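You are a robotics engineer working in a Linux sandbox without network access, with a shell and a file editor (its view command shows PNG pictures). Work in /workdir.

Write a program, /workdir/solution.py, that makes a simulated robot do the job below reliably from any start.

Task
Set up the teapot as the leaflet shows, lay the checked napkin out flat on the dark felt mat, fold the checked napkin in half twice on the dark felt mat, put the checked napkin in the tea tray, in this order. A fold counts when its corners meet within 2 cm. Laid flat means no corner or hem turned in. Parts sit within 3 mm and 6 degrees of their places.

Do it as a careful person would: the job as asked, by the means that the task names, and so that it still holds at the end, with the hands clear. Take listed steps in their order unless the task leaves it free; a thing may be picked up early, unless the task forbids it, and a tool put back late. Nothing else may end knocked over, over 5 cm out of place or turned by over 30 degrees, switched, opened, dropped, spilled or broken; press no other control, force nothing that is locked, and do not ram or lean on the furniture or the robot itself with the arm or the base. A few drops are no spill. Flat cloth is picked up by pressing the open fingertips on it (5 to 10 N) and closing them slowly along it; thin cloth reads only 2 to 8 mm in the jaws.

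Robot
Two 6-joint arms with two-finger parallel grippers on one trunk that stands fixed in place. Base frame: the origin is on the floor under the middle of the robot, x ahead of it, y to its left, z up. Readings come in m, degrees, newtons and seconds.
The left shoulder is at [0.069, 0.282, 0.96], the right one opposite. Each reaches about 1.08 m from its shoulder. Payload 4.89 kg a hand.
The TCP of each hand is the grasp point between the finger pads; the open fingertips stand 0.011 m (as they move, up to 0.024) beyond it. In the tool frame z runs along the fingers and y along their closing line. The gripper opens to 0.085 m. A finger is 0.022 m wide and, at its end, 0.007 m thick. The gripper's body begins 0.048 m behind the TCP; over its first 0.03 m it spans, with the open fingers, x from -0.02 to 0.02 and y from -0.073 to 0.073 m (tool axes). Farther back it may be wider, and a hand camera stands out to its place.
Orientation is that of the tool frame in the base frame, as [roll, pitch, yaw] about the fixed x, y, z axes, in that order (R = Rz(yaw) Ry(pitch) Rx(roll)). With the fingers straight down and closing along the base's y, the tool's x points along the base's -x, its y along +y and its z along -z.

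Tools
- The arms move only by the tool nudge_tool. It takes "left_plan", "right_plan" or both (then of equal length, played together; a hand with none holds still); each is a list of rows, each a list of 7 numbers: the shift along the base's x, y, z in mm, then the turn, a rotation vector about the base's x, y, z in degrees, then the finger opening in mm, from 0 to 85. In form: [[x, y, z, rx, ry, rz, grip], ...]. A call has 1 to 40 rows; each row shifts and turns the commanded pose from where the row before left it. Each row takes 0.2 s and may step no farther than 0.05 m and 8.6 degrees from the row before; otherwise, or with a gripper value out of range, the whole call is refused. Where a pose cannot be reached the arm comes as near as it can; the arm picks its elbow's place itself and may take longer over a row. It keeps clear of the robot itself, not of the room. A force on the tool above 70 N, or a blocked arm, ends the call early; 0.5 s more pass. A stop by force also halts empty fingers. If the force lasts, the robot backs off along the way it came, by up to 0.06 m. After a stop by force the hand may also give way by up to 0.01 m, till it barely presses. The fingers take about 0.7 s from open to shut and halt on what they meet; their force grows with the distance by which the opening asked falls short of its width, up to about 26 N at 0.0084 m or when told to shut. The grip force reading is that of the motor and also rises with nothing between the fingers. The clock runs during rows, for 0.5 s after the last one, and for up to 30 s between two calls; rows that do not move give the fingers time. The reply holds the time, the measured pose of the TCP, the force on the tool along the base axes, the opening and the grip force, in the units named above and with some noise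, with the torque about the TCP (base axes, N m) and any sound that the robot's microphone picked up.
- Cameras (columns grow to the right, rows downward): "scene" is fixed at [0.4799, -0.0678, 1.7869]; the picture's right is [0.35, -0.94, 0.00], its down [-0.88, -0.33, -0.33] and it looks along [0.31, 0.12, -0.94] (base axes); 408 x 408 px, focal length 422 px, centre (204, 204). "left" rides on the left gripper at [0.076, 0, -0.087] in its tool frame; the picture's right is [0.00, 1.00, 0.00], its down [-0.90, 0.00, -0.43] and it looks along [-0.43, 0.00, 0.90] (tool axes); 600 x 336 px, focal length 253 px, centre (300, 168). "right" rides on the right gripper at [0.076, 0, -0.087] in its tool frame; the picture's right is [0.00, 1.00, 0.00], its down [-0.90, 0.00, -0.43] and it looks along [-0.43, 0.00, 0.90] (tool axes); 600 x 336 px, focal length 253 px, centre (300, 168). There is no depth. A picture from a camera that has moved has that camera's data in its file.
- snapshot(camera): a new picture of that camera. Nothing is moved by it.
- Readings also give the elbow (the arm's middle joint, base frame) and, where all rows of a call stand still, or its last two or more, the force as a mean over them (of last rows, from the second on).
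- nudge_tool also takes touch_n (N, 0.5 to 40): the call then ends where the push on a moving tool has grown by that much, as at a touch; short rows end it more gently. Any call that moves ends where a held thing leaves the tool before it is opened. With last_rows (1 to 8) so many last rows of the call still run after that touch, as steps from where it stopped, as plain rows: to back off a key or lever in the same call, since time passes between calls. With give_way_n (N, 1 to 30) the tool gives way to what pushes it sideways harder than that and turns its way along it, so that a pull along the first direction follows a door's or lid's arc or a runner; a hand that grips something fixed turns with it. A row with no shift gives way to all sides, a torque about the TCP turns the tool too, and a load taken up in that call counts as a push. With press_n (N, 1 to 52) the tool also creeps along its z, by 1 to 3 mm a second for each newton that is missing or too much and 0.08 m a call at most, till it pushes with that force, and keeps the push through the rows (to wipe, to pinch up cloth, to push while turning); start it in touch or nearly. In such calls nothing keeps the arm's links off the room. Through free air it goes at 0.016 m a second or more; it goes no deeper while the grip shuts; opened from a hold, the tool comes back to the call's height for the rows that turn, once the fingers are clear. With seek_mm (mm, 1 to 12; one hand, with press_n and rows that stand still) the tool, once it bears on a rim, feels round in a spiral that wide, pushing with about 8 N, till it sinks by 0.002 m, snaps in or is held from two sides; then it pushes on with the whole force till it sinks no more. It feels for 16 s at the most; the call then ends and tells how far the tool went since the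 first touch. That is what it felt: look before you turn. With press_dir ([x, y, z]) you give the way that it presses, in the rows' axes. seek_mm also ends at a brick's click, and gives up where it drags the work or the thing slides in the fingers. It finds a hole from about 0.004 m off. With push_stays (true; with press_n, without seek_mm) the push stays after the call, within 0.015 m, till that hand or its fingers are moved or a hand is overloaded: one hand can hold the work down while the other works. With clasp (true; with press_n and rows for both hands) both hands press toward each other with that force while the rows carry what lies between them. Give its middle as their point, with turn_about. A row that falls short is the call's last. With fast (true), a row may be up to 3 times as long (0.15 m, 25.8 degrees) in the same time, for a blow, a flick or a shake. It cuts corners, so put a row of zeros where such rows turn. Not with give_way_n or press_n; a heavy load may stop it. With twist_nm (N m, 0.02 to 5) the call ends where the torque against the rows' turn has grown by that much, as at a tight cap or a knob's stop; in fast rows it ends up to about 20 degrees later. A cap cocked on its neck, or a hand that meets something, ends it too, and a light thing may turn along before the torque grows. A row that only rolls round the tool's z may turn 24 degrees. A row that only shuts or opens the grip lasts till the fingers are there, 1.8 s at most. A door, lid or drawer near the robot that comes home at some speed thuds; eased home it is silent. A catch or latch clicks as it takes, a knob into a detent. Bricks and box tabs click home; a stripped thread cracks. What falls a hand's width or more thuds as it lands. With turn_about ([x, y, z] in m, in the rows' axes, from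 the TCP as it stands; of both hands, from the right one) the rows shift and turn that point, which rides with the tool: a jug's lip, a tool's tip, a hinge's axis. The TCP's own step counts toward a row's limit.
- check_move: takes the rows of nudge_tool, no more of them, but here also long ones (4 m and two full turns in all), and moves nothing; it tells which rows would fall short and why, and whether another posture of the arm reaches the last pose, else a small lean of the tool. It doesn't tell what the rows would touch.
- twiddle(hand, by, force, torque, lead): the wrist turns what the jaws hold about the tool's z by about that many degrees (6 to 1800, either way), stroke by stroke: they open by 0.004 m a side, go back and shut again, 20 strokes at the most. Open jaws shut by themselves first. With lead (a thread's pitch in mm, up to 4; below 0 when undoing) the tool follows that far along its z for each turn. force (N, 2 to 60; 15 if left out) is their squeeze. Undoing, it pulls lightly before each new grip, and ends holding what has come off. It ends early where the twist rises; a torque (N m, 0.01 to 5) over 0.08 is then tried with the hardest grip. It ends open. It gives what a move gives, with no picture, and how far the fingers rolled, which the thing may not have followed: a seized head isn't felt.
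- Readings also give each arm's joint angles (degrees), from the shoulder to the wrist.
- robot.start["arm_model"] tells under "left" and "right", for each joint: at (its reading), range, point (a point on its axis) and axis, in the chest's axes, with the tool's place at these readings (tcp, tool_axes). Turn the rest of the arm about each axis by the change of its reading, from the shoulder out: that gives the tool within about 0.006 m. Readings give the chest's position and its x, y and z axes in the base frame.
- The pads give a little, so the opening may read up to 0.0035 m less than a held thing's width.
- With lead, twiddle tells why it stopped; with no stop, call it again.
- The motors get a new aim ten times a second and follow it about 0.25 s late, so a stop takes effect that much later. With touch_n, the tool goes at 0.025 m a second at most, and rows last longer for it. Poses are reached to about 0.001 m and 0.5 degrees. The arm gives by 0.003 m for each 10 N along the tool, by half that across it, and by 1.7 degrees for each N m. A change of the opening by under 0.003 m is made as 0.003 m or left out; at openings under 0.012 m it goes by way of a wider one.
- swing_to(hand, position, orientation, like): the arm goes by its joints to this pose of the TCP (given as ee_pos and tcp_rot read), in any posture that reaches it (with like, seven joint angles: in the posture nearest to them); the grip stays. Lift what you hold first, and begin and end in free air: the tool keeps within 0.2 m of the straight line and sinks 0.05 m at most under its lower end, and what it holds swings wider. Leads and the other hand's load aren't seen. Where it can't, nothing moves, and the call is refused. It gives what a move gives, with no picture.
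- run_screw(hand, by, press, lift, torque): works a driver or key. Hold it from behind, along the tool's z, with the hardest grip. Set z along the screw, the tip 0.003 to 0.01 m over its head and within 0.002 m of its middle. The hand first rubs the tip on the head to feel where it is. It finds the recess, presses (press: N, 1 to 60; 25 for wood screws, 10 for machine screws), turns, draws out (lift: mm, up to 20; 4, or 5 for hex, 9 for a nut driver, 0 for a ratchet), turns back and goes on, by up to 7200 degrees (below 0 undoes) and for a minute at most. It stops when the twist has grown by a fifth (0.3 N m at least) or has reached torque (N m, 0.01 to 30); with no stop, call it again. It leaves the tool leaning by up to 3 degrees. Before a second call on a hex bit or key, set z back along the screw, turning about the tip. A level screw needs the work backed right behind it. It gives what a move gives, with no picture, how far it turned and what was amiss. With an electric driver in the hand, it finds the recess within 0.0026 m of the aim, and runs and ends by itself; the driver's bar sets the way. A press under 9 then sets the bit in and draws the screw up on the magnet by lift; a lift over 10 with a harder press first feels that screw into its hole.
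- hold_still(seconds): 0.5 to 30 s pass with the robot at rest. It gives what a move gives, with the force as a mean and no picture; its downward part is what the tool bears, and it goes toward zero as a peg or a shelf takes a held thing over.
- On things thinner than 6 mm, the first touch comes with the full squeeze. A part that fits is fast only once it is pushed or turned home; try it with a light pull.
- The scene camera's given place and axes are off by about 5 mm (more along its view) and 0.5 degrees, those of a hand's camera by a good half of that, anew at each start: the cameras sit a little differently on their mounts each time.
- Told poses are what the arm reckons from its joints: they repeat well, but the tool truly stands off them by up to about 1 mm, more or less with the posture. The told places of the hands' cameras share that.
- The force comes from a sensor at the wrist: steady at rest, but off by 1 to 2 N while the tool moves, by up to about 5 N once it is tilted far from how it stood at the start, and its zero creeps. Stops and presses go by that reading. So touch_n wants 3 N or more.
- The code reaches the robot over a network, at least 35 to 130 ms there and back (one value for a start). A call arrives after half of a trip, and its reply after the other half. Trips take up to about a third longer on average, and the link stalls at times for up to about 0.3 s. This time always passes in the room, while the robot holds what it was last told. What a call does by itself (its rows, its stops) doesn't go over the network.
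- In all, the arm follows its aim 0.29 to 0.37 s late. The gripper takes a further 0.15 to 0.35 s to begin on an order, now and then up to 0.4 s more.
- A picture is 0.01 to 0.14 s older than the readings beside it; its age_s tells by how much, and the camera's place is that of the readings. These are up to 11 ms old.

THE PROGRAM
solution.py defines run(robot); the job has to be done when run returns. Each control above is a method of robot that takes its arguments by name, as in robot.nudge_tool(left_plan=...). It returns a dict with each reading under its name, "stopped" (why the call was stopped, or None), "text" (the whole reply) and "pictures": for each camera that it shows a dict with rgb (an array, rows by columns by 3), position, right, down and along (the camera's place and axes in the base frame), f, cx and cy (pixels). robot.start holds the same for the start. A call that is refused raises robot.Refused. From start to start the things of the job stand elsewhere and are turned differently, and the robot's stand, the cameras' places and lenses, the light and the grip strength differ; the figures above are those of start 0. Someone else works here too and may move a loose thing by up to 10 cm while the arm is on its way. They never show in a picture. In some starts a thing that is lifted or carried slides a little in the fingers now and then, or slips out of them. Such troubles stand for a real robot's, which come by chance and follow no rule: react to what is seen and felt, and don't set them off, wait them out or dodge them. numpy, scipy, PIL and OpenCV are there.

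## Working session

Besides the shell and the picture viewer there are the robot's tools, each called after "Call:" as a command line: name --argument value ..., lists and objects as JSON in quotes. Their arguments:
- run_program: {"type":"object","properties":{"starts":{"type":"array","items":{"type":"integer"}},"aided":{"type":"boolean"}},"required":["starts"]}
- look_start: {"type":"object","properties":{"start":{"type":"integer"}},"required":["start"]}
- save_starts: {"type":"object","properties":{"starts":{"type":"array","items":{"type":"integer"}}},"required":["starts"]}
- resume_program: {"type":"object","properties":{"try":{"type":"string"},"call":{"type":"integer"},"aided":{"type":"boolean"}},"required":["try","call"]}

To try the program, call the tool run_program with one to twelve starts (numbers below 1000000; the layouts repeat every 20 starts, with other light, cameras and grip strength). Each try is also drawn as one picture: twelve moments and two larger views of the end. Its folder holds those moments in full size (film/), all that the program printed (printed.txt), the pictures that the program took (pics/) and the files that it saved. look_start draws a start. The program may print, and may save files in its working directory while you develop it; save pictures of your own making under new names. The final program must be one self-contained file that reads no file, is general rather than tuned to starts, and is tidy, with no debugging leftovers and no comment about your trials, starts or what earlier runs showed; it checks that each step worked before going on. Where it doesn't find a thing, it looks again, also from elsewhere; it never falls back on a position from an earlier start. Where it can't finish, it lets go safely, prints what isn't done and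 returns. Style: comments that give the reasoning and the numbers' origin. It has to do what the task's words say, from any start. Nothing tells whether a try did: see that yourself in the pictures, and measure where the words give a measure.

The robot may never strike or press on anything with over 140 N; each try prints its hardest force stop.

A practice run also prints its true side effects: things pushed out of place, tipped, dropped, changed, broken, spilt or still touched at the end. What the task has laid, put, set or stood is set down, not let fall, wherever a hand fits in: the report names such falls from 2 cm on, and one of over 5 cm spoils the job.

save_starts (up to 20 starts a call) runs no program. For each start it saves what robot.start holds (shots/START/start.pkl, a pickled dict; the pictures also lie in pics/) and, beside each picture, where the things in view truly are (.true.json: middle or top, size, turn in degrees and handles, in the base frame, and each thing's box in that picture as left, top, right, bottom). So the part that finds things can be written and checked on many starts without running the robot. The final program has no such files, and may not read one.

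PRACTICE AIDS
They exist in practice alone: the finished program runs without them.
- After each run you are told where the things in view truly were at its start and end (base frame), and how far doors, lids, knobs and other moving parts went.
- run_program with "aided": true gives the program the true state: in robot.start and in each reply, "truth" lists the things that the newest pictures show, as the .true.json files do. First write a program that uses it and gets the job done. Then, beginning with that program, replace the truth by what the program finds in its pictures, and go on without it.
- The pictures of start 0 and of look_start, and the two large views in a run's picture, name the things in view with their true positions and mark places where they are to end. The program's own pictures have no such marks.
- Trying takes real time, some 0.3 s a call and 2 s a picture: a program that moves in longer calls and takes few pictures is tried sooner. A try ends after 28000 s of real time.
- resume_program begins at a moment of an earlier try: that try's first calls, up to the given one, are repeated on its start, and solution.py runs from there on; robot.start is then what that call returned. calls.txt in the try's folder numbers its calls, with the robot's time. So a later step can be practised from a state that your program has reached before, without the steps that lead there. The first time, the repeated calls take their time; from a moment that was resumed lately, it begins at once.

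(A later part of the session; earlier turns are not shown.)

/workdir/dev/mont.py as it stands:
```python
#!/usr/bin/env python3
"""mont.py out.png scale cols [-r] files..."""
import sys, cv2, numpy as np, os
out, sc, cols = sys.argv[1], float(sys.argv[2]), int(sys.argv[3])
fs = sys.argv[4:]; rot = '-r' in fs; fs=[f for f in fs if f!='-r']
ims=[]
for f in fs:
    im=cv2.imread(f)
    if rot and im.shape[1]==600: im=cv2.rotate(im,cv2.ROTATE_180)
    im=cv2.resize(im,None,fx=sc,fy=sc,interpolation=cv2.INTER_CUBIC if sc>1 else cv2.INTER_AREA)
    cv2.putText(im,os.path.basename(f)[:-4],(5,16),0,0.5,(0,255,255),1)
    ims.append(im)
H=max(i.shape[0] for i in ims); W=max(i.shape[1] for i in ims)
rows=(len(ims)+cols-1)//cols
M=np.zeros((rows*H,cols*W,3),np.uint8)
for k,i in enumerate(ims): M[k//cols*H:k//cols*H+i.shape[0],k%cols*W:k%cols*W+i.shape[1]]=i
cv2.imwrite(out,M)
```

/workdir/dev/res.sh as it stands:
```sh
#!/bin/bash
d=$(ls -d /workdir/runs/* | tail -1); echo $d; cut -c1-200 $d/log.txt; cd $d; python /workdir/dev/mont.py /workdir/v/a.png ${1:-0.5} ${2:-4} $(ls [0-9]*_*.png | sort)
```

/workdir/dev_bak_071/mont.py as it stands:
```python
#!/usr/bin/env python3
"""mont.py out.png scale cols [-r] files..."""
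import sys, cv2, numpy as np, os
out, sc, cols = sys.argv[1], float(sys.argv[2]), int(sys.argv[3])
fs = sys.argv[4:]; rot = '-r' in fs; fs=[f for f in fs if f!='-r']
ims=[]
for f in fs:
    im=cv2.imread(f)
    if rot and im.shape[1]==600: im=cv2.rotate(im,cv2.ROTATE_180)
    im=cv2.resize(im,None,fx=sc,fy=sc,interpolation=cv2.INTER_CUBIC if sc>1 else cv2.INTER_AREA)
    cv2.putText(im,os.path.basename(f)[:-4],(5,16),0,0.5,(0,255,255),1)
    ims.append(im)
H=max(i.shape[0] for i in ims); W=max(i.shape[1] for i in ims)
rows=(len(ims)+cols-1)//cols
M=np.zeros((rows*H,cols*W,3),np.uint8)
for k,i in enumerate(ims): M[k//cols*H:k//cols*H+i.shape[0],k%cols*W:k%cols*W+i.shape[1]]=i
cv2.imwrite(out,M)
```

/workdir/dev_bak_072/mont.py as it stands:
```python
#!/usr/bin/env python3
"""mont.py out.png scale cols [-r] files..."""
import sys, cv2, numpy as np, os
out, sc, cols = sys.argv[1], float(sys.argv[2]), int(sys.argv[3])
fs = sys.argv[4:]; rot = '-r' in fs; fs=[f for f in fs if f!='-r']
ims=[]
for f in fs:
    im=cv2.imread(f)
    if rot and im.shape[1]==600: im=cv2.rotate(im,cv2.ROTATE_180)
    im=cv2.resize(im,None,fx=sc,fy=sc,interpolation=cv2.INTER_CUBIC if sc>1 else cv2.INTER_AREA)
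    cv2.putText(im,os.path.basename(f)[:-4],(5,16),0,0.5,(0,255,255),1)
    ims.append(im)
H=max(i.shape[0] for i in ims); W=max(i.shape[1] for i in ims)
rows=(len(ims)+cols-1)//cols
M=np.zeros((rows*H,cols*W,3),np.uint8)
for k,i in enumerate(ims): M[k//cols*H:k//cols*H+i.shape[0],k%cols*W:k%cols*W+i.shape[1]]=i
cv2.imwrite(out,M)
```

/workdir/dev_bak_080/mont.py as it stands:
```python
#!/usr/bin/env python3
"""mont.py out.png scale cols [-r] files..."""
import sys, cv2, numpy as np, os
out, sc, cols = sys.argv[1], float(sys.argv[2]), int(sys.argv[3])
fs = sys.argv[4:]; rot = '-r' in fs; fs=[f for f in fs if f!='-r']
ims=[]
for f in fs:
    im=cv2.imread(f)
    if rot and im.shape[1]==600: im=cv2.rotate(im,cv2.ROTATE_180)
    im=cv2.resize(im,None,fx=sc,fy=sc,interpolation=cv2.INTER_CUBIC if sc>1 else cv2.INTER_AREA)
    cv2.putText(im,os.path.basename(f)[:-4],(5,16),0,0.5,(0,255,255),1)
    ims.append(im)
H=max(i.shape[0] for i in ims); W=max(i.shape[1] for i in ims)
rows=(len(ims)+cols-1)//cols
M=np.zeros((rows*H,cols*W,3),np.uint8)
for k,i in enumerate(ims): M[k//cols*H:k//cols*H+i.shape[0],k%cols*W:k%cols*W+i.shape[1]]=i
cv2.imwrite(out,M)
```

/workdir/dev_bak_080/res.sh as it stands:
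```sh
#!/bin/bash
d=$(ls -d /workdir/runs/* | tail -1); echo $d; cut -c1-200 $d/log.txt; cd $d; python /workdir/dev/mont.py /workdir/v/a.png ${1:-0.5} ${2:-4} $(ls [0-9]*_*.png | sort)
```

```bash
cd /workdir/dev; ./res.sh 1 5 | grep -v close
```

```text
/workdir/runs/084_start102
== A {'back': 9, 'span': 48, 'lean': 10, 'inset': 2.5, 'slide': 0, 'press': 5, 'creased': False, 'low': 17, 'lift': 4}
01look t 615.5 open 0.53 top 0.753 K [[741, 133, 746], [960, -37, 744], [962, -42, 749], [745, 129, 746]] near 7.0 all 282.0
edge right [0.969  1.7101 2.695 ]
edge left [-2.1016 -1.6582 -1.0996]
4 Adown w 48.5 48.5 top 0.753 [[741, 133, 746], [959, -38, 744], [958, -44, 749], [747, 127, 747]] [-2.  -0.1  4.5] D 280.0
5 Ahalf w 30.0 30.0 top 0.759 [[749, 128, 746], [953, -33, 744], [953, -42, 750], [754, 122, 746]] [-1.5 -0.1  5.6] D 266.0
6 Alow w 16.3 16.7 top 0.765 [[753, 124, 745], [949, -33, 744], [949, -41, 748], [758, 118, 746]] [-0.8 -0.7  4.7] D 256.0
7 Alift w 16.0 16.7 top 0.765 [[754, 125, 745], [950, -33, 744], [949, -40, 748], [759, 119, 746]] [-0.1 -0.3  1. ] D 255.0
shut [('right', 2.1, 35.9), ('left', 2.5, 35.5)]
8 Ashut w 2.1 2.5 top 0.767 [[762, 126, 745], [947, -33, 744], [944, -35, 749], [766, 119, 746]] [0.1 0.1 1.3] D 244.0
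== B {'back': 0, 'span': 48, 'lean': 10, 'inset': 6, 'slide': 0, 'press': 5, 'creased': False, 'low': 17, 'lift': 4}
09look t 665.6 open 0.49 top 0.76 K [[755, 130, 745], [951, -36, 744], [952, -41, 748], [755, 126, 746]] near 6.0 all 261.0
edge right [-0.3507  1.5135  4.0594]
edge left [0.7055 2.0875 3.356 ]
12 Bdown w 48.5 48.5 top 0.76 [[755, 130, 745], [951, -37, 744], [953, -42, 749], [755, 126, 746]] [-1.  -0.3  5.8] D 262.0
13 Bhalf w 30.0 30.4 top 0.765 [[757, 128, 746], [951, -39, 744], [949, -38, 747], [759, 123, 746]] [-0.5 -0.7  4.8] D 256.0
14 Blow w 16.3 16.3 top 0.768 [[762, 122, 745], [948, -39, 744], [945, -36, 747], [764, 118, 746]] [-0.2  1.   4.1] D 246.0
15 Blift w 16.0 16.3 top 0.769 [[762, 122, 746], [948, -39, 744], [945, -38, 749], [764, 118, 746]] [-0.1 -0.5  0.9] D 246.0
shut [('right', 8.4, 7.3), ('left', 4.4, 8.5)]
16 Bshut w 8.4 4.4 top 0.771 [[761, 121, 746], [945, -38, 744], [943, -38, 748], [763, 117, 747]] [0.1 0.1 2.9] D 243.0
```

View /workdir/v/a.png

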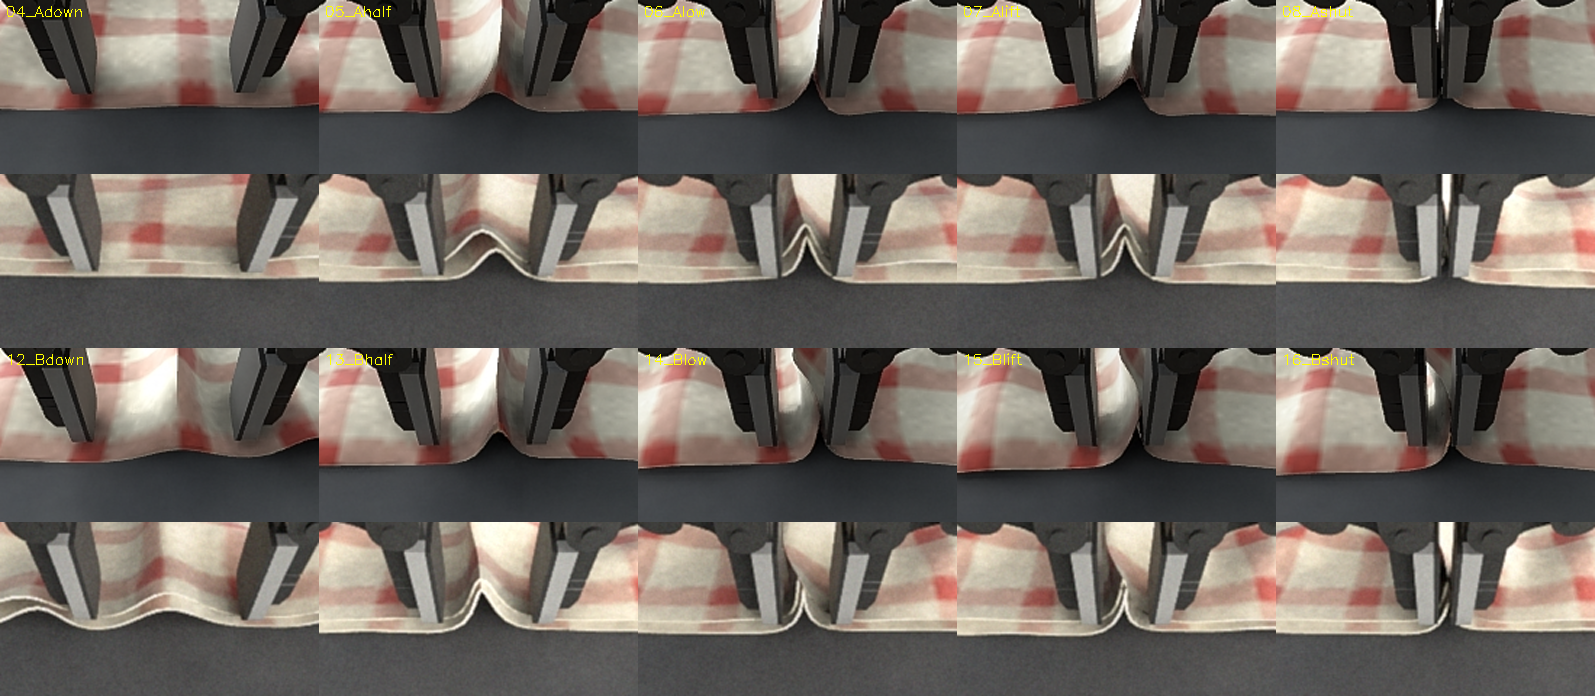

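```bash
cd /workdir/dev; ls; wc -l p*.py; cat p6_napkin.py
```

```text
base0.py
brief.py
c1.py
c10.py
c11.py
c12.py
c13.py
c14.py
c15.py
c16.py
c17.py
c18.py
c19.py
c2.py
c20.py
c21.py
c22.py
c23.py
c24.py
c25.py
c26.py
c27.py
c28.py
c29.py
c3.py
c30.py
c31.py
c32.py
c33.py
c34.py
c35.py
c36.py
c37.py
c38.py
c39.py
c4.py
c40.py
c41.py
c42.py
c43.py
c44.py
c45.py
c5.py
c6.py
c7.py
c8.py
c9.py
cal0.py
cal1.py
cv.py
cx.py
cy.py
dbg.py
e1.py
e10.py
e11.py
e12.py
e13.py
e2.py
e3.py
e4.py
e5.py
e6.py
e7.py
e8.py
e9.py
f10.py
f2.py
f2x.py
f3.py
f4.py
f5.py
f6.py
f7.py
f8.py
f9.py
fing.py
fing2.py
g1.py
kin.py
last.sh
lib.py
log.sh
looks.sh
m1.py
m2.py
meas.py
meas2.py
mk.sh
mont.py
mount0.pkl
nipx.py
off.py
p1_core.py
p2_things.py
p3_table.py
p4_tea.py
p5_sheet.py
p6_napkin.py
par0.pkl
q1.py
q2.py
q3.py
q4.py
q5.py
q6.py
quarters.pkl
res.sh
segs.pkl
show.sh
side.py
t.sh
t1.py
t10.py
t11.py
t2.py
t20.py
t21.py
t22.py
t3.py
t4.py
t5.py
t6.py
t7.py
t8.py
t9.py
tl.py
tri.py
u1.py
u2.py
u3.py
u4.py
u5.py
u6.py
u7.py
u8.py
z1.py
   496 p1_core.py
   232 p2_things.py
   204 p3_table.py
   345 p4_tea.py
   187 p5_sheet.py
   631 p6_napkin.py
  2095 total


# ---------------------------------------------------------------- handling the napkin

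class Setback(Exception):
    """The napkin got away or does not lie as it should; it is put down and looked at anew."""


# Pinches at a corner, tried in turn: (opening in mm, distance from the tip, push in N).
BITES = (42, 34 * MM, 7), (50, 44 * MM, 9), (46, 36 * MM, 10)
GIVE = 0.5 * MM  # of arm and felt under a push of 3 N
DEEP_BITES = (42, 60 * MM, 7), (48, 64 * MM, 9), (42, 45 * MM, 10)  # the fingers touch only the top layer
MEET = 13.5 * MM  # of the 20 mm allowed, the rest goes to tips that curl or stand up


def tips(hand):
    return hand.pose.out((0, 0, tip_reach(hand.opening)))


def tilted(pose, degrees, yaw):
    """A shut tool's pose swung about its fingertips, so that they point `degrees` more toward `yaw`."""
    tip = pose.out((0, 0, tip_reach(0)))
    R = turned(-degrees * toward(yaw + 90)) @ pose.R
    return Pose(tip - tip_reach(0) * R[:, 2], R)


class Napkin:
    """Flattens, folds and stows the napkin.

    A grip on cloth bears under 3 N, so nothing is pulled taut by force: the hands keep to
    distances that the cloth is known to span.
    """

    def __init__(self, table):
        self.table, self.rig = table, table.rig
        self.left, self.right = self.hands = table.rig.hands
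        self.mat = table.place[MAT]
        # Which way the open side of the first fold faces, so that both hands reach for both folds.
        self.slant = 49 - 68 * self.mat.p[1]
        self.margins = None    # of the stripes at the corner that ends on top
        self.stubborn = False  # whether stroking has failed to open it
        self.balked = False    # whether its likeliest corner could not be pinched as it lies

    # -- looking

    def sheet(self, view, middle, radius, hand=None):
        low = np.maximum(middle[:2] - radius, (self.table.front, -np.inf))
        high = np.minimum(middle[:2] + radius, (self.mat.p[0] + (MAT_HALF + 70) * MM, np.inf))
        return Sheet(view, low, high, self.table.ground(middle, hand) + 2 * MM)

    def find(self):
        """Where the napkin lies, from the scene camera or else from the hands' cameras."""
        self.table.park()
        sheet = self.sheet(self.table.scene(), self.mat.p, 0.75)
        for aside in (0, 0.35, -0.3):
            if not sheet.found:
                sheet = self.look(self.mat.p + (0, aside, 0))
        if not sheet.found:
            raise Stuck("the napkin is not to be seen")
        return sheet.middle

    def look(self, middle, height=0.44, hand=None):
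        """The napkin from above; the fingers leave 0.8 times the camera's height free."""
        def pose(lean):
            eye = at(middle, self.mat.p[2] + height) - height * np.tan(np.radians(16 + lean)) * toward(0)
            return tool(eye - tool((0, 0, 0), 0, lean).out(CAMERA.p), 0, lean)

        if hand is None:
            hand = max(self.hands, key=lambda hand: hand.slack(pose(0)))
            self.table.park(*(other for other in self.hands if other is not hand))
        hand.grip = OPEN
        self.table.travel(hand, reachable(hand, map(pose, (-8, 0, 10, 20))))
        hand.set_grip(OPEN)
        sheet = self.sheet(hand.view(), middle, 0.35, hand)
        seen("look", sheet)
        return sheet

    def see(self, middle, height=0.44, hand=None):
        sheet = self.look(middle, height, hand)
        if not sheet.found:
            raise Setback("the napkin is not where it was")
        return sheet

    def feel(self, hand):
        """Takes the felt's height by touch: the pictures give it only to within 4 mm."""
        point = self.mat.p + (-0.09, -0.02, 0)
        pose = self.on_cloth(hand, point, 0, heading(point - hand.base), 0)
        hand.grip = 0
        self.table.travel(hand, pose.raised(0.04))
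        hand.go(pose.raised(7 * MM), speed=0.08, rest=1)
        self.press([hand], 12)
        note("feel", hand.name, self.table.level[hand] / MM, tips(hand)[2] / MM, hand.force, hand.opening)
        self.table.level[hand] = tips(hand)[2] + GIVE
        hand.go(pose.raised(0.06), speed=0.1)
        self.table.park(hand)

    # -- gripping

    def press(self, hands, rows):
        self.rig.nudge({hand: [[0] * 6 + [hand.grip]] * rows for hand in hands}, press_n=3, press_dir=[0, 0, -1])

    def holds(self, hand):
        """Empty jaws read 0, a pinched single layer about 2 mm."""
        return hand.grip == 0 and hand.opening > 1.0

    def on_cloth(self, hand, point, span, yaw, lean):
        """The pose with the fingertips round `point` and their lowest edge on what the cloth lies on."""
        return tips_at(at(point, self.table.ground(point, hand) + 11 * MM * abs(np.sin(np.radians(lean)))), span, yaw, lean)

    def lower(self, poses):
        """Brings the fingertips to 4 mm over their places, from where press_n takes over."""
        self.rig.go({hand: [pose.raised(max(hand.pose.p[2] - pose.p[2], 0.05)), pose.raised(0.04)]
                     for hand, pose in poses.items()})
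        for _ in range(2):  # the first move ends up to 1 mm off
            self.rig.go({hand: [pose.raised(4 * MM)] for hand, pose in poses.items()}, speed=0.08, rest=1)

    def pinch_pose(self, hand, point, yaw, span):
        """The most upright pose with the open fingertips round `point` that the hand reaches, or None."""
        azimuth = heading(point - hand.base) + 10 * hand.side
        yaw = azimuth + np.clip(wrap(yaw - azimuth), -150, 150)  # the wrist's stop
        away = 1 if abs(yaw - azimuth) < 90 else -1
        for lean in range(0, 31, 5):
            pose = self.on_cloth(hand, point, span, yaw, away * lean)
            if hand.reaches(pose, pose.raised(0.08)) and \
                    self.table.clearance(pose.out(gripper_points(span)), self.table.posts()) > 3 * MM:
                return pose
        return None

    def pinch(self, poses, span, press=7.0, still=None):
        """Presses the open fingertips on the cloth and closes them along it.

        `still` gives for a hand the direction of the finger that is to stay where it is. The
        last 17 mm are closed lifted: fingers that rub on the felt never reach their full squeeze.
        """
        self.rig.set_grips({hand: span for hand in poses})
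        self.lower(poses)
        widths = np.linspace(span, 17, int((span - 17) / 4) + 1)
        plans = {}
        for hand, pose in poses.items():
            drift = unit(at(pose.R[:, 1], 0)) * np.sign(pose.R[:, 1] @ still[hand]) * np.linalg.norm(still[hand]) if still else np.zeros(3)
            plans[hand] = [[0] * 6 + [span]] * 5 + [[*drift * (widths[0] - widths[1]) / 2, 0, 0, 0, width]
                                                    for width in widths[1:]] + [[0] * 6 + [17]] * 3
            hand.grip = 0
        self.rig.nudge(plans, press_n=press, press_dir=[0, 0, -1])
        self.rig.nudge({hand: [[0, 0, 4, 0, 0, 0, 17], [0] * 6 + [17]] for hand in poses})
        return self.shut(*poses)

    def unpinch(self, hands, span):
        """A pinch played backward: it spreads the ridge out again."""
        self.rig.nudge({hand: [[0] * 7] * 5 + [[0] * 6 + [width] for width in (*range(13, span, 4), span, span)]
                        for hand in hands}, press_n=4, press_dir=[0, 0, -1])
        for hand in hands:
            hand.grip = span
        self.rig.go({hand: [backed(hand.pose, 0.06)] for hand in hands}, speed=0.1)

    def shut(self, *hands):
        """Tells whether each hand has cloth in its jaws."""
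        for _ in range(2):  # the jaws may start late, and a call ends early when one hand comes up empty
            self.rig.nudge({hand: [[0] * 7] * 2 for hand in hands})
        note("shut", [(hand.name, round(hand.opening, 1), self.rig.reading[hand.name + "_gripper_force"]) for hand in hands])
        return all(map(self.holds, hands))

    def take_corner(self, hand, corner, bites, slack=None):
        """Pinches a corner into a ridge along its diagonal, after a look from close by. Returns the
        corner and how far inside it the hand holds.

        `slack` points along a hem that the other hand holds: the finger on that side stays put.
        That corner lies on another, and only the upper one is wanted: two read over 2.6 mm.
        A bite that reads under 1.55 mm does not bear the napkin's weight for long.
        """
        for span, inset, press in bites:
            pose = self.pinch_pose(hand, corner.p + inset * corner.inward, heading(corner.inward), span)
            if pose is None:
                break
            hand.set_grip(OPEN)
            self.table.travel(hand, pose.raised(0.08))
            sheet = self.sheet(hand.view(), corner.p, 0.12, hand)
            seen("close", sheet)
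            near = [other for other in sheet.corners() if apart(other.p, corner.p) < 0.03] if sheet.found else []
            if near:
                corner = max(near, key=lambda other: other.score - apart(other.p, corner.p) / 0.03)
            elif sheet.values(sheet.mask, (corner.p + inset * corner.inward)[None])[0] < 0.5:
                break
            pose = self.pinch_pose(hand, corner.p + inset * corner.inward, heading(corner.inward), span) or pose
            if self.pinch({hand: pose}, span, press, None if slack is None else {hand: unit(slack)}) \
                    and hand.opening > 1.55 and (slack is None or hand.opening < 2.6):
                return corner, inset
            self.let_go(hand)
        raise Setback("a corner could not be pinched up")

    def carry(self, paths, speed=0.12, **how):
        """Moves the hands that hold the napkin, and makes sure that they still do."""
        for hand, path in paths.items():
            if not hand.reaches(*path, spare=0):
                note("REACH", hand.name, [round(hand.slack(p), 3) for p in path])
        stopped = self.rig.go(paths, speed=speed, rest=1, **how)
        if stopped or not all(self.holds(hand) for hand in paths):
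            note("lost", stopped, [hand.opening for hand in self.hands])
            raise Setback("the napkin slipped")

    def let_go(self, *hands, opening=40):
        self.rig.nudge({hand: [[0] * 6 + [width] for width in (*range(14, opening, 7), opening, opening)] for hand in hands})
        for hand in hands:
            hand.grip = opening
        self.rig.go({hand: [backed(hand.pose, 0.06)] for hand in hands}, speed=0.08)

    def put_down(self):
        """Sets down whatever the hands still hold, over the mat's left half, and lets go."""
        holding = [hand for hand in self.hands if self.holds(hand)]
        idle = [hand for hand in self.hands if hand not in holding]
        if idle:
            self.let_go(*idle)
            self.table.park(*idle)
        for hand in holding if len(holding) == 1 and tips(holding[0])[2] > self.mat.p[2] + 0.03 else ():
            low = tips_at(at(self.mat.p + (-0.08, 0.06, 0), self.table.level[hand] + 0.02), 0, yaw_and_swing(hand.pose)[0])
            hand.go(low.moved(0.04 * toward(0)).raised(max(hand.pose.p[2] - low.p[2], 0.2)), low, speed=0.12)
        if len(holding) == 2:
            self.rig.go({hand: [hand.pose.raised(min(0, self.mat.p[2] + 0.02 - tips(hand)[2]))] for hand in holding}, speed=0.08)
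        if holding:
            self.let_go(*holding)

    # -- laying it flat

    def drag(self, poses, shifts, press):
        """Presses the fingertips on the cloth and draws them along, all hands in step. The pads
        grip the cloth better than what lies under it does, so it goes along until it is taut."""
        self.lower(poses)
        count = int(max(np.linalg.norm(shift) for shift in shifts.values()) / (8 * MM)) + 4
        rest = {hand: [[0] * 6 + [hand.grip]] for hand in poses}
        self.rig.nudge({hand: rest[hand] * 5 + [[*at(shift, 0) / MM / count, 0, 0, 0, hand.grip]] * count + rest[hand]
                        for hand, shift in shifts.items()}, press_n=press, press_dir=[0, 0, -1])
        self.rig.go({hand: [hand.pose.raised(0.05)] for hand in poses}, speed=0.1)

    def along(self, hand, line):
        """The most upright poses of the shut fingertips at the two ends of a line on the cloth."""
        for lean in range(0, 46, 5):
            start, end = (self.on_cloth(hand, point, 0, heading(line[1] - hand.base), lean) for point in line)
            if hand.reaches(start, end, start.raised(0.05), end.raised(0.05)):
                break
        return start, end

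    def stroke(self, lines):
        """Draws the shut fingertips along each hand's line."""
        for hand in lines:
            hand.grip = 0
        self.drag({hand: self.along(hand, line)[0] for hand, line in lines.items()},
                  {hand: end - start for hand, (start, end) in lines.items()}, 4)

    def sweep(self, sheet, corners):
        """Each hand brushes outward over its corner, 4 mm above the felt, and then presses on the
        tip. That lays back a tip that is turned in or stands up."""
        paths = {}
        for hand, corner in zip(self.hands, corners):
            tip = sheet.tip(corner)
            if tip[0] > sheet.middle[0]:  # leaning fingers bear on their near edge
                tip = tip + 9 * MM * unit(at(tip - hand.base, 0))
            line = [tip + inset * unit(sheet.middle - tip) for inset in (0.038, 0.003)]
            paths[hand] = [pose.raised(4 * MM) for pose in self.along(hand, line)]
            hand.grip = 0
        self.lower({hand: start for hand, (start, _) in paths.items()})
        self.rig.go(paths, speed=0.025, rest=1)
        self.press(paths, 6)
        self.rig.go({hand: [end.raised(0.05)] for hand, (_, end) in paths.items()}, speed=0.1)

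    def is_open(self, sheet):
        """A full square on the mat; a turned-in hem leaves a gap between the outline and its corners."""
        corners = sheet.square()
        ring = (np.array([corners[k].p[:2] for k in (0, 1, 3, 2)]) / MM).astype(np.float32)
< truncated lines 414-514 >
...0, min(apart(tail.p, head) + 0.02, np.sqrt(2) * NAPKIN - inset - 0.012) - other, 0.02,
                  [(-0.05, 0.23, 10), (0.17, 0.21, 30)], [(0.165, 0.187, 30), (0.01, 0.147, 25), (-0.13, 0.035, 5), (-0.175, 0.012, 0)])
        ends = tips(left), tips(right)
        self.let_go(left)
        tip = self.farthest(left, np.mean(ends, axis=0) + 0.13 * toward(0), *ends)
        note("tip", apart(tip.p, ends[1]), apart(tip.p, ends[0]), tip.score)
        if apart(tip.p, ends[1]) < 0.19:
            raise Setback("it did not open into a triangle")
        self.carry({right: [right.pose.moved(0.015 * unit(at(tip.p - ends[1], 0)))]})
        self.take_corner(left, tip, BITES[1:] * 2, ends[1] - tip.p)

    def fetch(self, sheet):
        """Lifts the napkin by its middle, to be put down on the mat where the left hand gets at it."""
        self.balked = False
        inner = ndimage.distance_transform_edt(sheet.mask)
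        point = sheet.points(np.argwhere(inner == inner.max()))[0]
        for hand in self.right, self.left:
            pose = self.pinch_pose(hand, point, heading(point - hand.base), 55)
            if pose:
                self.table.park(*(other for other in self.hands if other is not hand))
                self.table.travel(hand, pose.raised(0.08))
                if self.pinch({hand: pose}, 55):
                    self.carry({hand: [hand.pose.moved((-0.05, 0, 0.25))]})
                raise Setback("no corner was to be had as it lay")
        raise Stuck("no hand reaches the napkin")

    def draw_out(self):
        """Hangs the napkin from the left hand and lays it along the table's front, its head to the left."""
        hand = self.left

        def pose(y, height, tilt):
            point = (self.table.front + 0.13, hand.base[1] + y, self.table.level[hand] + height)
            return tips_at(point, 0, -90, tilt)

        start, top = hand.pose, pose(-0.52, 0.4, 28)
        middle = between(start, pose(-0.3, 0.4, 0), [0.6])[0].raised(0.15)
        middle = reachable(hand, (middle.moved(back * unit(at(hand.base - middle.p, 0))) for back in np.arange(0, 0.2, 0.02)))
        self.carry({hand: [start.raised(0.08), middle, top]})
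        # Down at 35 degrees: any steeper, and the tail gets turned under as it meets the table.
        self.carry({hand: [pose(-0.5, 0.36, 28), pose(-0.36, 0.27, 20), pose(-0.01, 0.015, 20)]})

    def hang(self, splay, spacing, aside, *legs):
        """Lifts the napkin with both hands and takes it through the stops of `legs`: x from the
        mat's middle, height, and how far the fingers tilt away from the robot at the least.

        splay: by how much the pinched ridges point toward the robot rather than at each other.
        """
        def pose(hand, x, height, least):
            point = at(self.mat.p + (x, aside + hand.side * spacing / 2, 0), self.table.level[hand] + height)
            return reachable(hand, (tilted(tips_at(point, 0, -hand.side * (90 + splay)), tilt, 0) for tilt in range(least, 70, 5)))

        inward = unit(at(tips(self.right) - tips(self.left), 0)) * 0.008
        self.carry({hand: [hand.pose.moved(hand.side * inward + 0.06 * UP)] for hand in self.hands}, speed=0.08)
        for leg in legs:
            self.carry({hand: [pose(hand, *stop) for stop in leg] for hand in self.hands})
            snap("hang", "scene")

    def lay(self):
        """Lets the napkin hang down in front of the table and draws it up over the edge, so that
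        nothing can get turned under. With the fingers nearly level the pinched ridges point down,
        and it hangs open."""
        self.hang(45, min(apart(tips(self.left), tips(self.right)) + 0.01, 0.21), 0, [(-0.1, 0.2, 30), (-0.17, 0.31, 65), (-0.26, 0.3, 65)],
                  [(-0.26, 0.14, 60), (-0.13, 0.09, 55), (-0.02, 0.055, 45), (0.08, 0.03, 35), (0.12, 0.012, 25)])
        self.let_go(*self.hands, opening=22)

    # -- folding

    def drape(self, middle, yaw):
        """Lifts the ridge that the hands hold, so that the two halves hang against each other, and
        lays them round `middle`, trailing toward `yaw`."""
        ends = [tips(hand) for hand in self.hands]
        bar = upright(np.mean(ends, axis=0), heading(ends[0] - ends[1]) - 90)
        holds = {hand: bar.inverse() @ hand.pose.raised(bar.p[2] - end[2]) for hand, end in zip(self.hands, ends)}

        def pose(hand, place, x, height, least):
            frame = upright(at(place.p, self.table.level[hand]), place.yaw)
            return reachable(hand, (frame @ Pose((x, 0, height), turned([0, -tilt, 0])) @ holds[hand]
                                    for tilt in range(least, 61, 5)))

        def through(place, *stops):
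            self.carry({hand: [pose(hand, place, *stop) for stop in stops] for hand in self.hands}, speed=0.1)

        through(bar, (0, 0.06, 0))
        through(upright((bar.p + middle) / 2, (bar.yaw + yaw) / 2), (0.02, 0.16, 15))
        through(upright(middle, yaw), (0.125, 0.135, 40))
        snap("drape", "scene")
        # The hems hang 11 to 12.5 cm down. They meet the felt sliding, or a curled tip would get turned under.
        through(upright(middle, yaw), (0.12, 0.127, 40), (0.06, 0.11, 42), (-0.025, 0.025, 50), (-0.05, 0.01, 50))
        self.slip_out(*self.hands)

    def slip_out(self, *hands):
        """The lower fingers lie under the fold: they stay down while the jaws open, then slide out."""
        for hand in hands:
            hand.grip = 16
        self.rig.go({hand: [hand.pose.raised(6 * MM)] for hand in hands}, rest=4)
        self.rig.go({hand: [backed(hand.pose, 0.04)] for hand in hands}, speed=0.05)
        self.rig.go({hand: [hand.pose.raised(0.07)] for hand in hands})

    def folded(self, middle, height, width, length, play):
        """Looks at the folded napkin. Its outline shows 3 mm larger than it is; layers that are
        off by d widen it by d / 2 or more."""
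        sheet = self.look(middle, height)
        if not sheet.found or sheet.cut.any():
            sheet = self.see(self.find())
        frame, half = sheet.box()
        note("folded?", half * 2, sheet.share, frame.yaw, frame.p)
        if np.any(np.abs(2 * half - (width, length) - 3 * MM) > play) or sheet.share < 0.91 * length * width / NAPKIN ** 2:
            raise Setback("the corners do not meet")
        return sheet

    def halved(self, middle, play=9 * MM):
        return self.folded(middle, 0.36, NAPKIN / 2, NAPKIN, play)

    def quartered(self, middle):
        """A fold that bulges up shows wider than it is, so the outline is judged leniently."""
        return self.folded(middle, 0.29, NAPKIN / 2, NAPKIN / 2, 18 * MM)

    def fold_once(self, sheet):
        """Pinches the middles of the side hems. The fold is laid aslant, so that the hands can
        stand side by side along the next one."""
        self.margins = sheet.margins()
        corners = np.array([corner.p for corner in sheet.square()])
        ends = (corners[:2] + corners[2:]) / 2
        poses = {hand: self.pinch_pose(hand, end + 0.018 * unit(other - end), heading(other - end), 45)
                 for hand, end, other in zip(self.hands, ends, ends[::-1])}
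        for hand, pose in poses.items():
            self.table.travel(hand, pose.raised(0.1))
        if not self.pinch(poses, 45):
            raise Setback("a hem could not be pinched up")
        middle = self.mat.p + (-0.02, 0.02 - 0.05 * self.mat.p[1], 0)
        self.drape(middle, self.slant)
        return self.halved(middle)

    def on_edge(self, hand, point, yaw, span, lean, inset):
        """The pose that puts the fingertips' lowest edge `inset` inside the napkin's edge near
        `point`, after a look from close by."""
        edge = upright(point, yaw)
        pose = self.on_cloth(hand, edge.out((inset + 11 * MM * np.cos(np.radians(lean)), 0, 0)), span, yaw, lean)
        hand.set_grip(OPEN)
        self.table.travel(hand, reachable(hand, (tilted(backed(pose, 0.03), tilt, 0) for tilt in range(0, 21, 5))))
        close = self.sheet(hand.view(), point, 0.06, hand)
        seen("close", close)
        x, y, _ = edge.into(close.outline).T if close.found else np.zeros((3, 0))
        under = (np.abs(x) < 0.018) & (np.abs(np.abs(y) - span * MM / 2) < 0.006)
        if not under.any():
            raise Setback("the napkin is not where it was")
        note("edge", hand.name, np.percentile(x[under], [0, 50, 100]) / MM)
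        return pose.moved(np.median(x[under]) * edge.R[:, 0])

    def slide_top(self, point, yaw, span, distance):
        """Fingertips on top move only the top layer; it lags them by 1 to 4 mm."""
        hand = self.right
        pose = self.pinch_pose(hand, point, yaw, span).raised(2 * MM)
        self.table.park(self.left)
        hand.set_grip(span)
        self.table.travel(hand, pose.raised(0.05))
        self.drag({hand: pose}, {hand: distance * toward(yaw)}, 3)

    def fold_twice(self, sheet):
        """The top layer is first drawn back a little. Then the left fingertips bear on the lower
        layer's hem, and the top layer rides along."""
        insets = {self.left: 1.3 * MM, self.right: 2.5 * MM}
        for back in 9, 4, 4:
            frame, half = sheet.box()
            across = frame.R[:, 0] * np.sign(frame.R[:, 0] @ toward(self.slant))
            fold, hem = frame.p - half[0] * across, frame.p + half[0] * across
            self.slide_top(fold + 0.035 * across, heading(across), 70, -back * MM)
            # The first fold kinks in the upper half and takes cloth from it; 5 mm more on that side make up for it.
            fold += 5 * MM * np.cross(UP, across)
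            poses = {self.right: self.on_edge(self.right, fold, heading(across), 48, 10, insets[self.right]),
                     self.left: self.on_edge(self.left, hem, heading(-across), 48, 17, insets[self.left])}
            if self.pinch(poses, 48, press=5):
                snap("f2", "left", "right")
                # The nearer to the robot's middle line, the better both hands reach.
                middle = self.mat.p - (0, 0.045 + 0.3 * self.mat.p[1], 0)
                self.drape(middle, 0)
                return self.quartered(middle)
            snap("f2no", "left", "right")
            for hand in self.hands:
                insets[hand] += 2.5 * MM * (not self.holds(hand))
            self.unpinch(self.hands, 48)
            sheet = self.halved(sheet.middle, (12 * MM, 24 * MM))  # what is left of the ridges is pinched up again
        raise Setback("the two layers could not be pinched up together")

    # -- into the tray

    def nip(self, sheet, depth):
        """Turns the fold's edge up between the jaws, which so hold all four layers as they lie.

        The near finger runs along the felt until it is `depth` past the edge. The far one stays
        6 mm up: if it bore on the fold, that would lie flat and pass under the near one.
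        """
        hand, frame = self.right, sheet.squared()
        x, y, _ = frame.into(sheet.outline).T
        edge = x[np.abs(y - 0.02) < 0.012].min()  # toward the loose corners, where the layers can shift
        pose = tips_at(at(frame.out((edge + 0.01, 0.02, 0)), self.table.level[hand] + 5 * MM), 32, frame.yaw - 90, 0, 11)
        self.table.park(self.left)
        hand.set_grip(32)
        self.table.travel(hand, pose.raised(0.05))
        hand.go(pose.raised(4 * MM), speed=0.08, rest=1)
        self.press([hand], 6)
        step = ((depth - 0.01) / MM * frame.R[:, 0] - 0.8 * UP) / 5
        self.rig.nudge({hand: [[*step, 0, 0, 0, width] for width in np.linspace(32, 13, 6)[1:]] + [[0] * 6 + [13]]})
        snap("nip", "right")
        hand.set_grip(0)
        self.rig.nudge({hand: [[0, 0, 3, 0, 0, 0, 0]]})  # on the felt, empty jaws may stall as if they held it
        return self.shut(hand) and 1.8 < hand.opening < 8  # less is the top layer alone, more is a jam

    def trailing(self, origin, x, y, height, yaw):
        """The right hand's pose as it draws the napkin by its fold, which trails toward `yaw`."""
        return tips_at(at(origin + (x, y, 0), self.table.level[self.right] + height), 0, yaw - 90, 0, 40)

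    def take_fold(self, sheet):
        """A slack top layer would be drawn into the jaws and fall short, so it is first stroked
        tight round the fold. The other hand's camera then tells whether it has stayed."""
        hand, depth, stroked = self.right, 15 * MM, False
        for _ in range(10):
            ahead, aside = sheet.shortfall(45, self.margins)
            if aside > MEET + 4 * MM:  # drawing it along takes out 4 mm of that at the most
                break
            # A layer that overshoots hides the others, so one that is nearly flush is left alone.
            stroked = ahead > (7 if stroked else 2.5) * MM
            if stroked:
                self.slide_top(sheet.squared().out((0.025, 0, 0)), sheet.squared().yaw, 60, ahead + 5 * MM)
            elif self.nip(sheet, depth):
                self.carry({hand: [self.trailing(tips(hand), -0.027, 0, 0.01, 0)]}, speed=0.04)
                ahead, aside = self.see(sheet.middle, 0.29, self.left).shortfall(45, self.margins)
                self.table.park(self.left)
                if ahead < 9 * MM and np.hypot(ahead, aside) < MEET:
                    return
                self.slip_out(hand)
            else:
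                depth += 2 * MM * (not self.holds(hand))
                self.let_go(hand, opening=20)
            sheet = self.quartered(sheet.middle)
        raise Setback("the folded napkin could not be taken up with its corners together")

    def stow(self, sheet):
        """Draws the napkin round and over the tray's rim by its fold. The loose corners trail all
        the way, so none gets turned under."""
        self.take_fold(sheet)
        hand, tray = self.right, self.table.place[TRAY].p
        start = tips(hand)
        room = np.clip(start[0] - self.table.front - 0.06, 0, 0.04)
        self.carry({hand: [self.trailing(start, -room / 2, -0.01, 0.017, 8), self.trailing(start, -room, -0.06, 0.023, 35),
                           self.trailing(tray, -0.105, 0.15, 0.043, 75)]}, speed=0.06)
        snap("stow", "right")
        self.carry({hand: [self.trailing(tray, -0.09, 0.03, 0.038, 90), self.trailing(tray, -0.085, -0.025, 0.028, 92),
                           self.trailing(tray, -0.085, -0.052, 0.012, 92)]}, speed=0.06)
        self.slip_out(hand)
        if np.hypot(*self.quartered(tray + (-0.07, 0, 0)).shortfall(135, self.margins)) > MEET:
            raise Setback("the top layer falls short")

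    def finish(self):
        for hand in self.hands:
            self.feel(hand)
        for _ in range(12):
            try:
                return self.stow(self.fold_twice(self.fold_once(self.flatten())))
            except Setback as setback:
                print("starting on the napkin again:", setback)
                self.put_down()
        raise Stuck("the napkin is not folded and in the tray")
```

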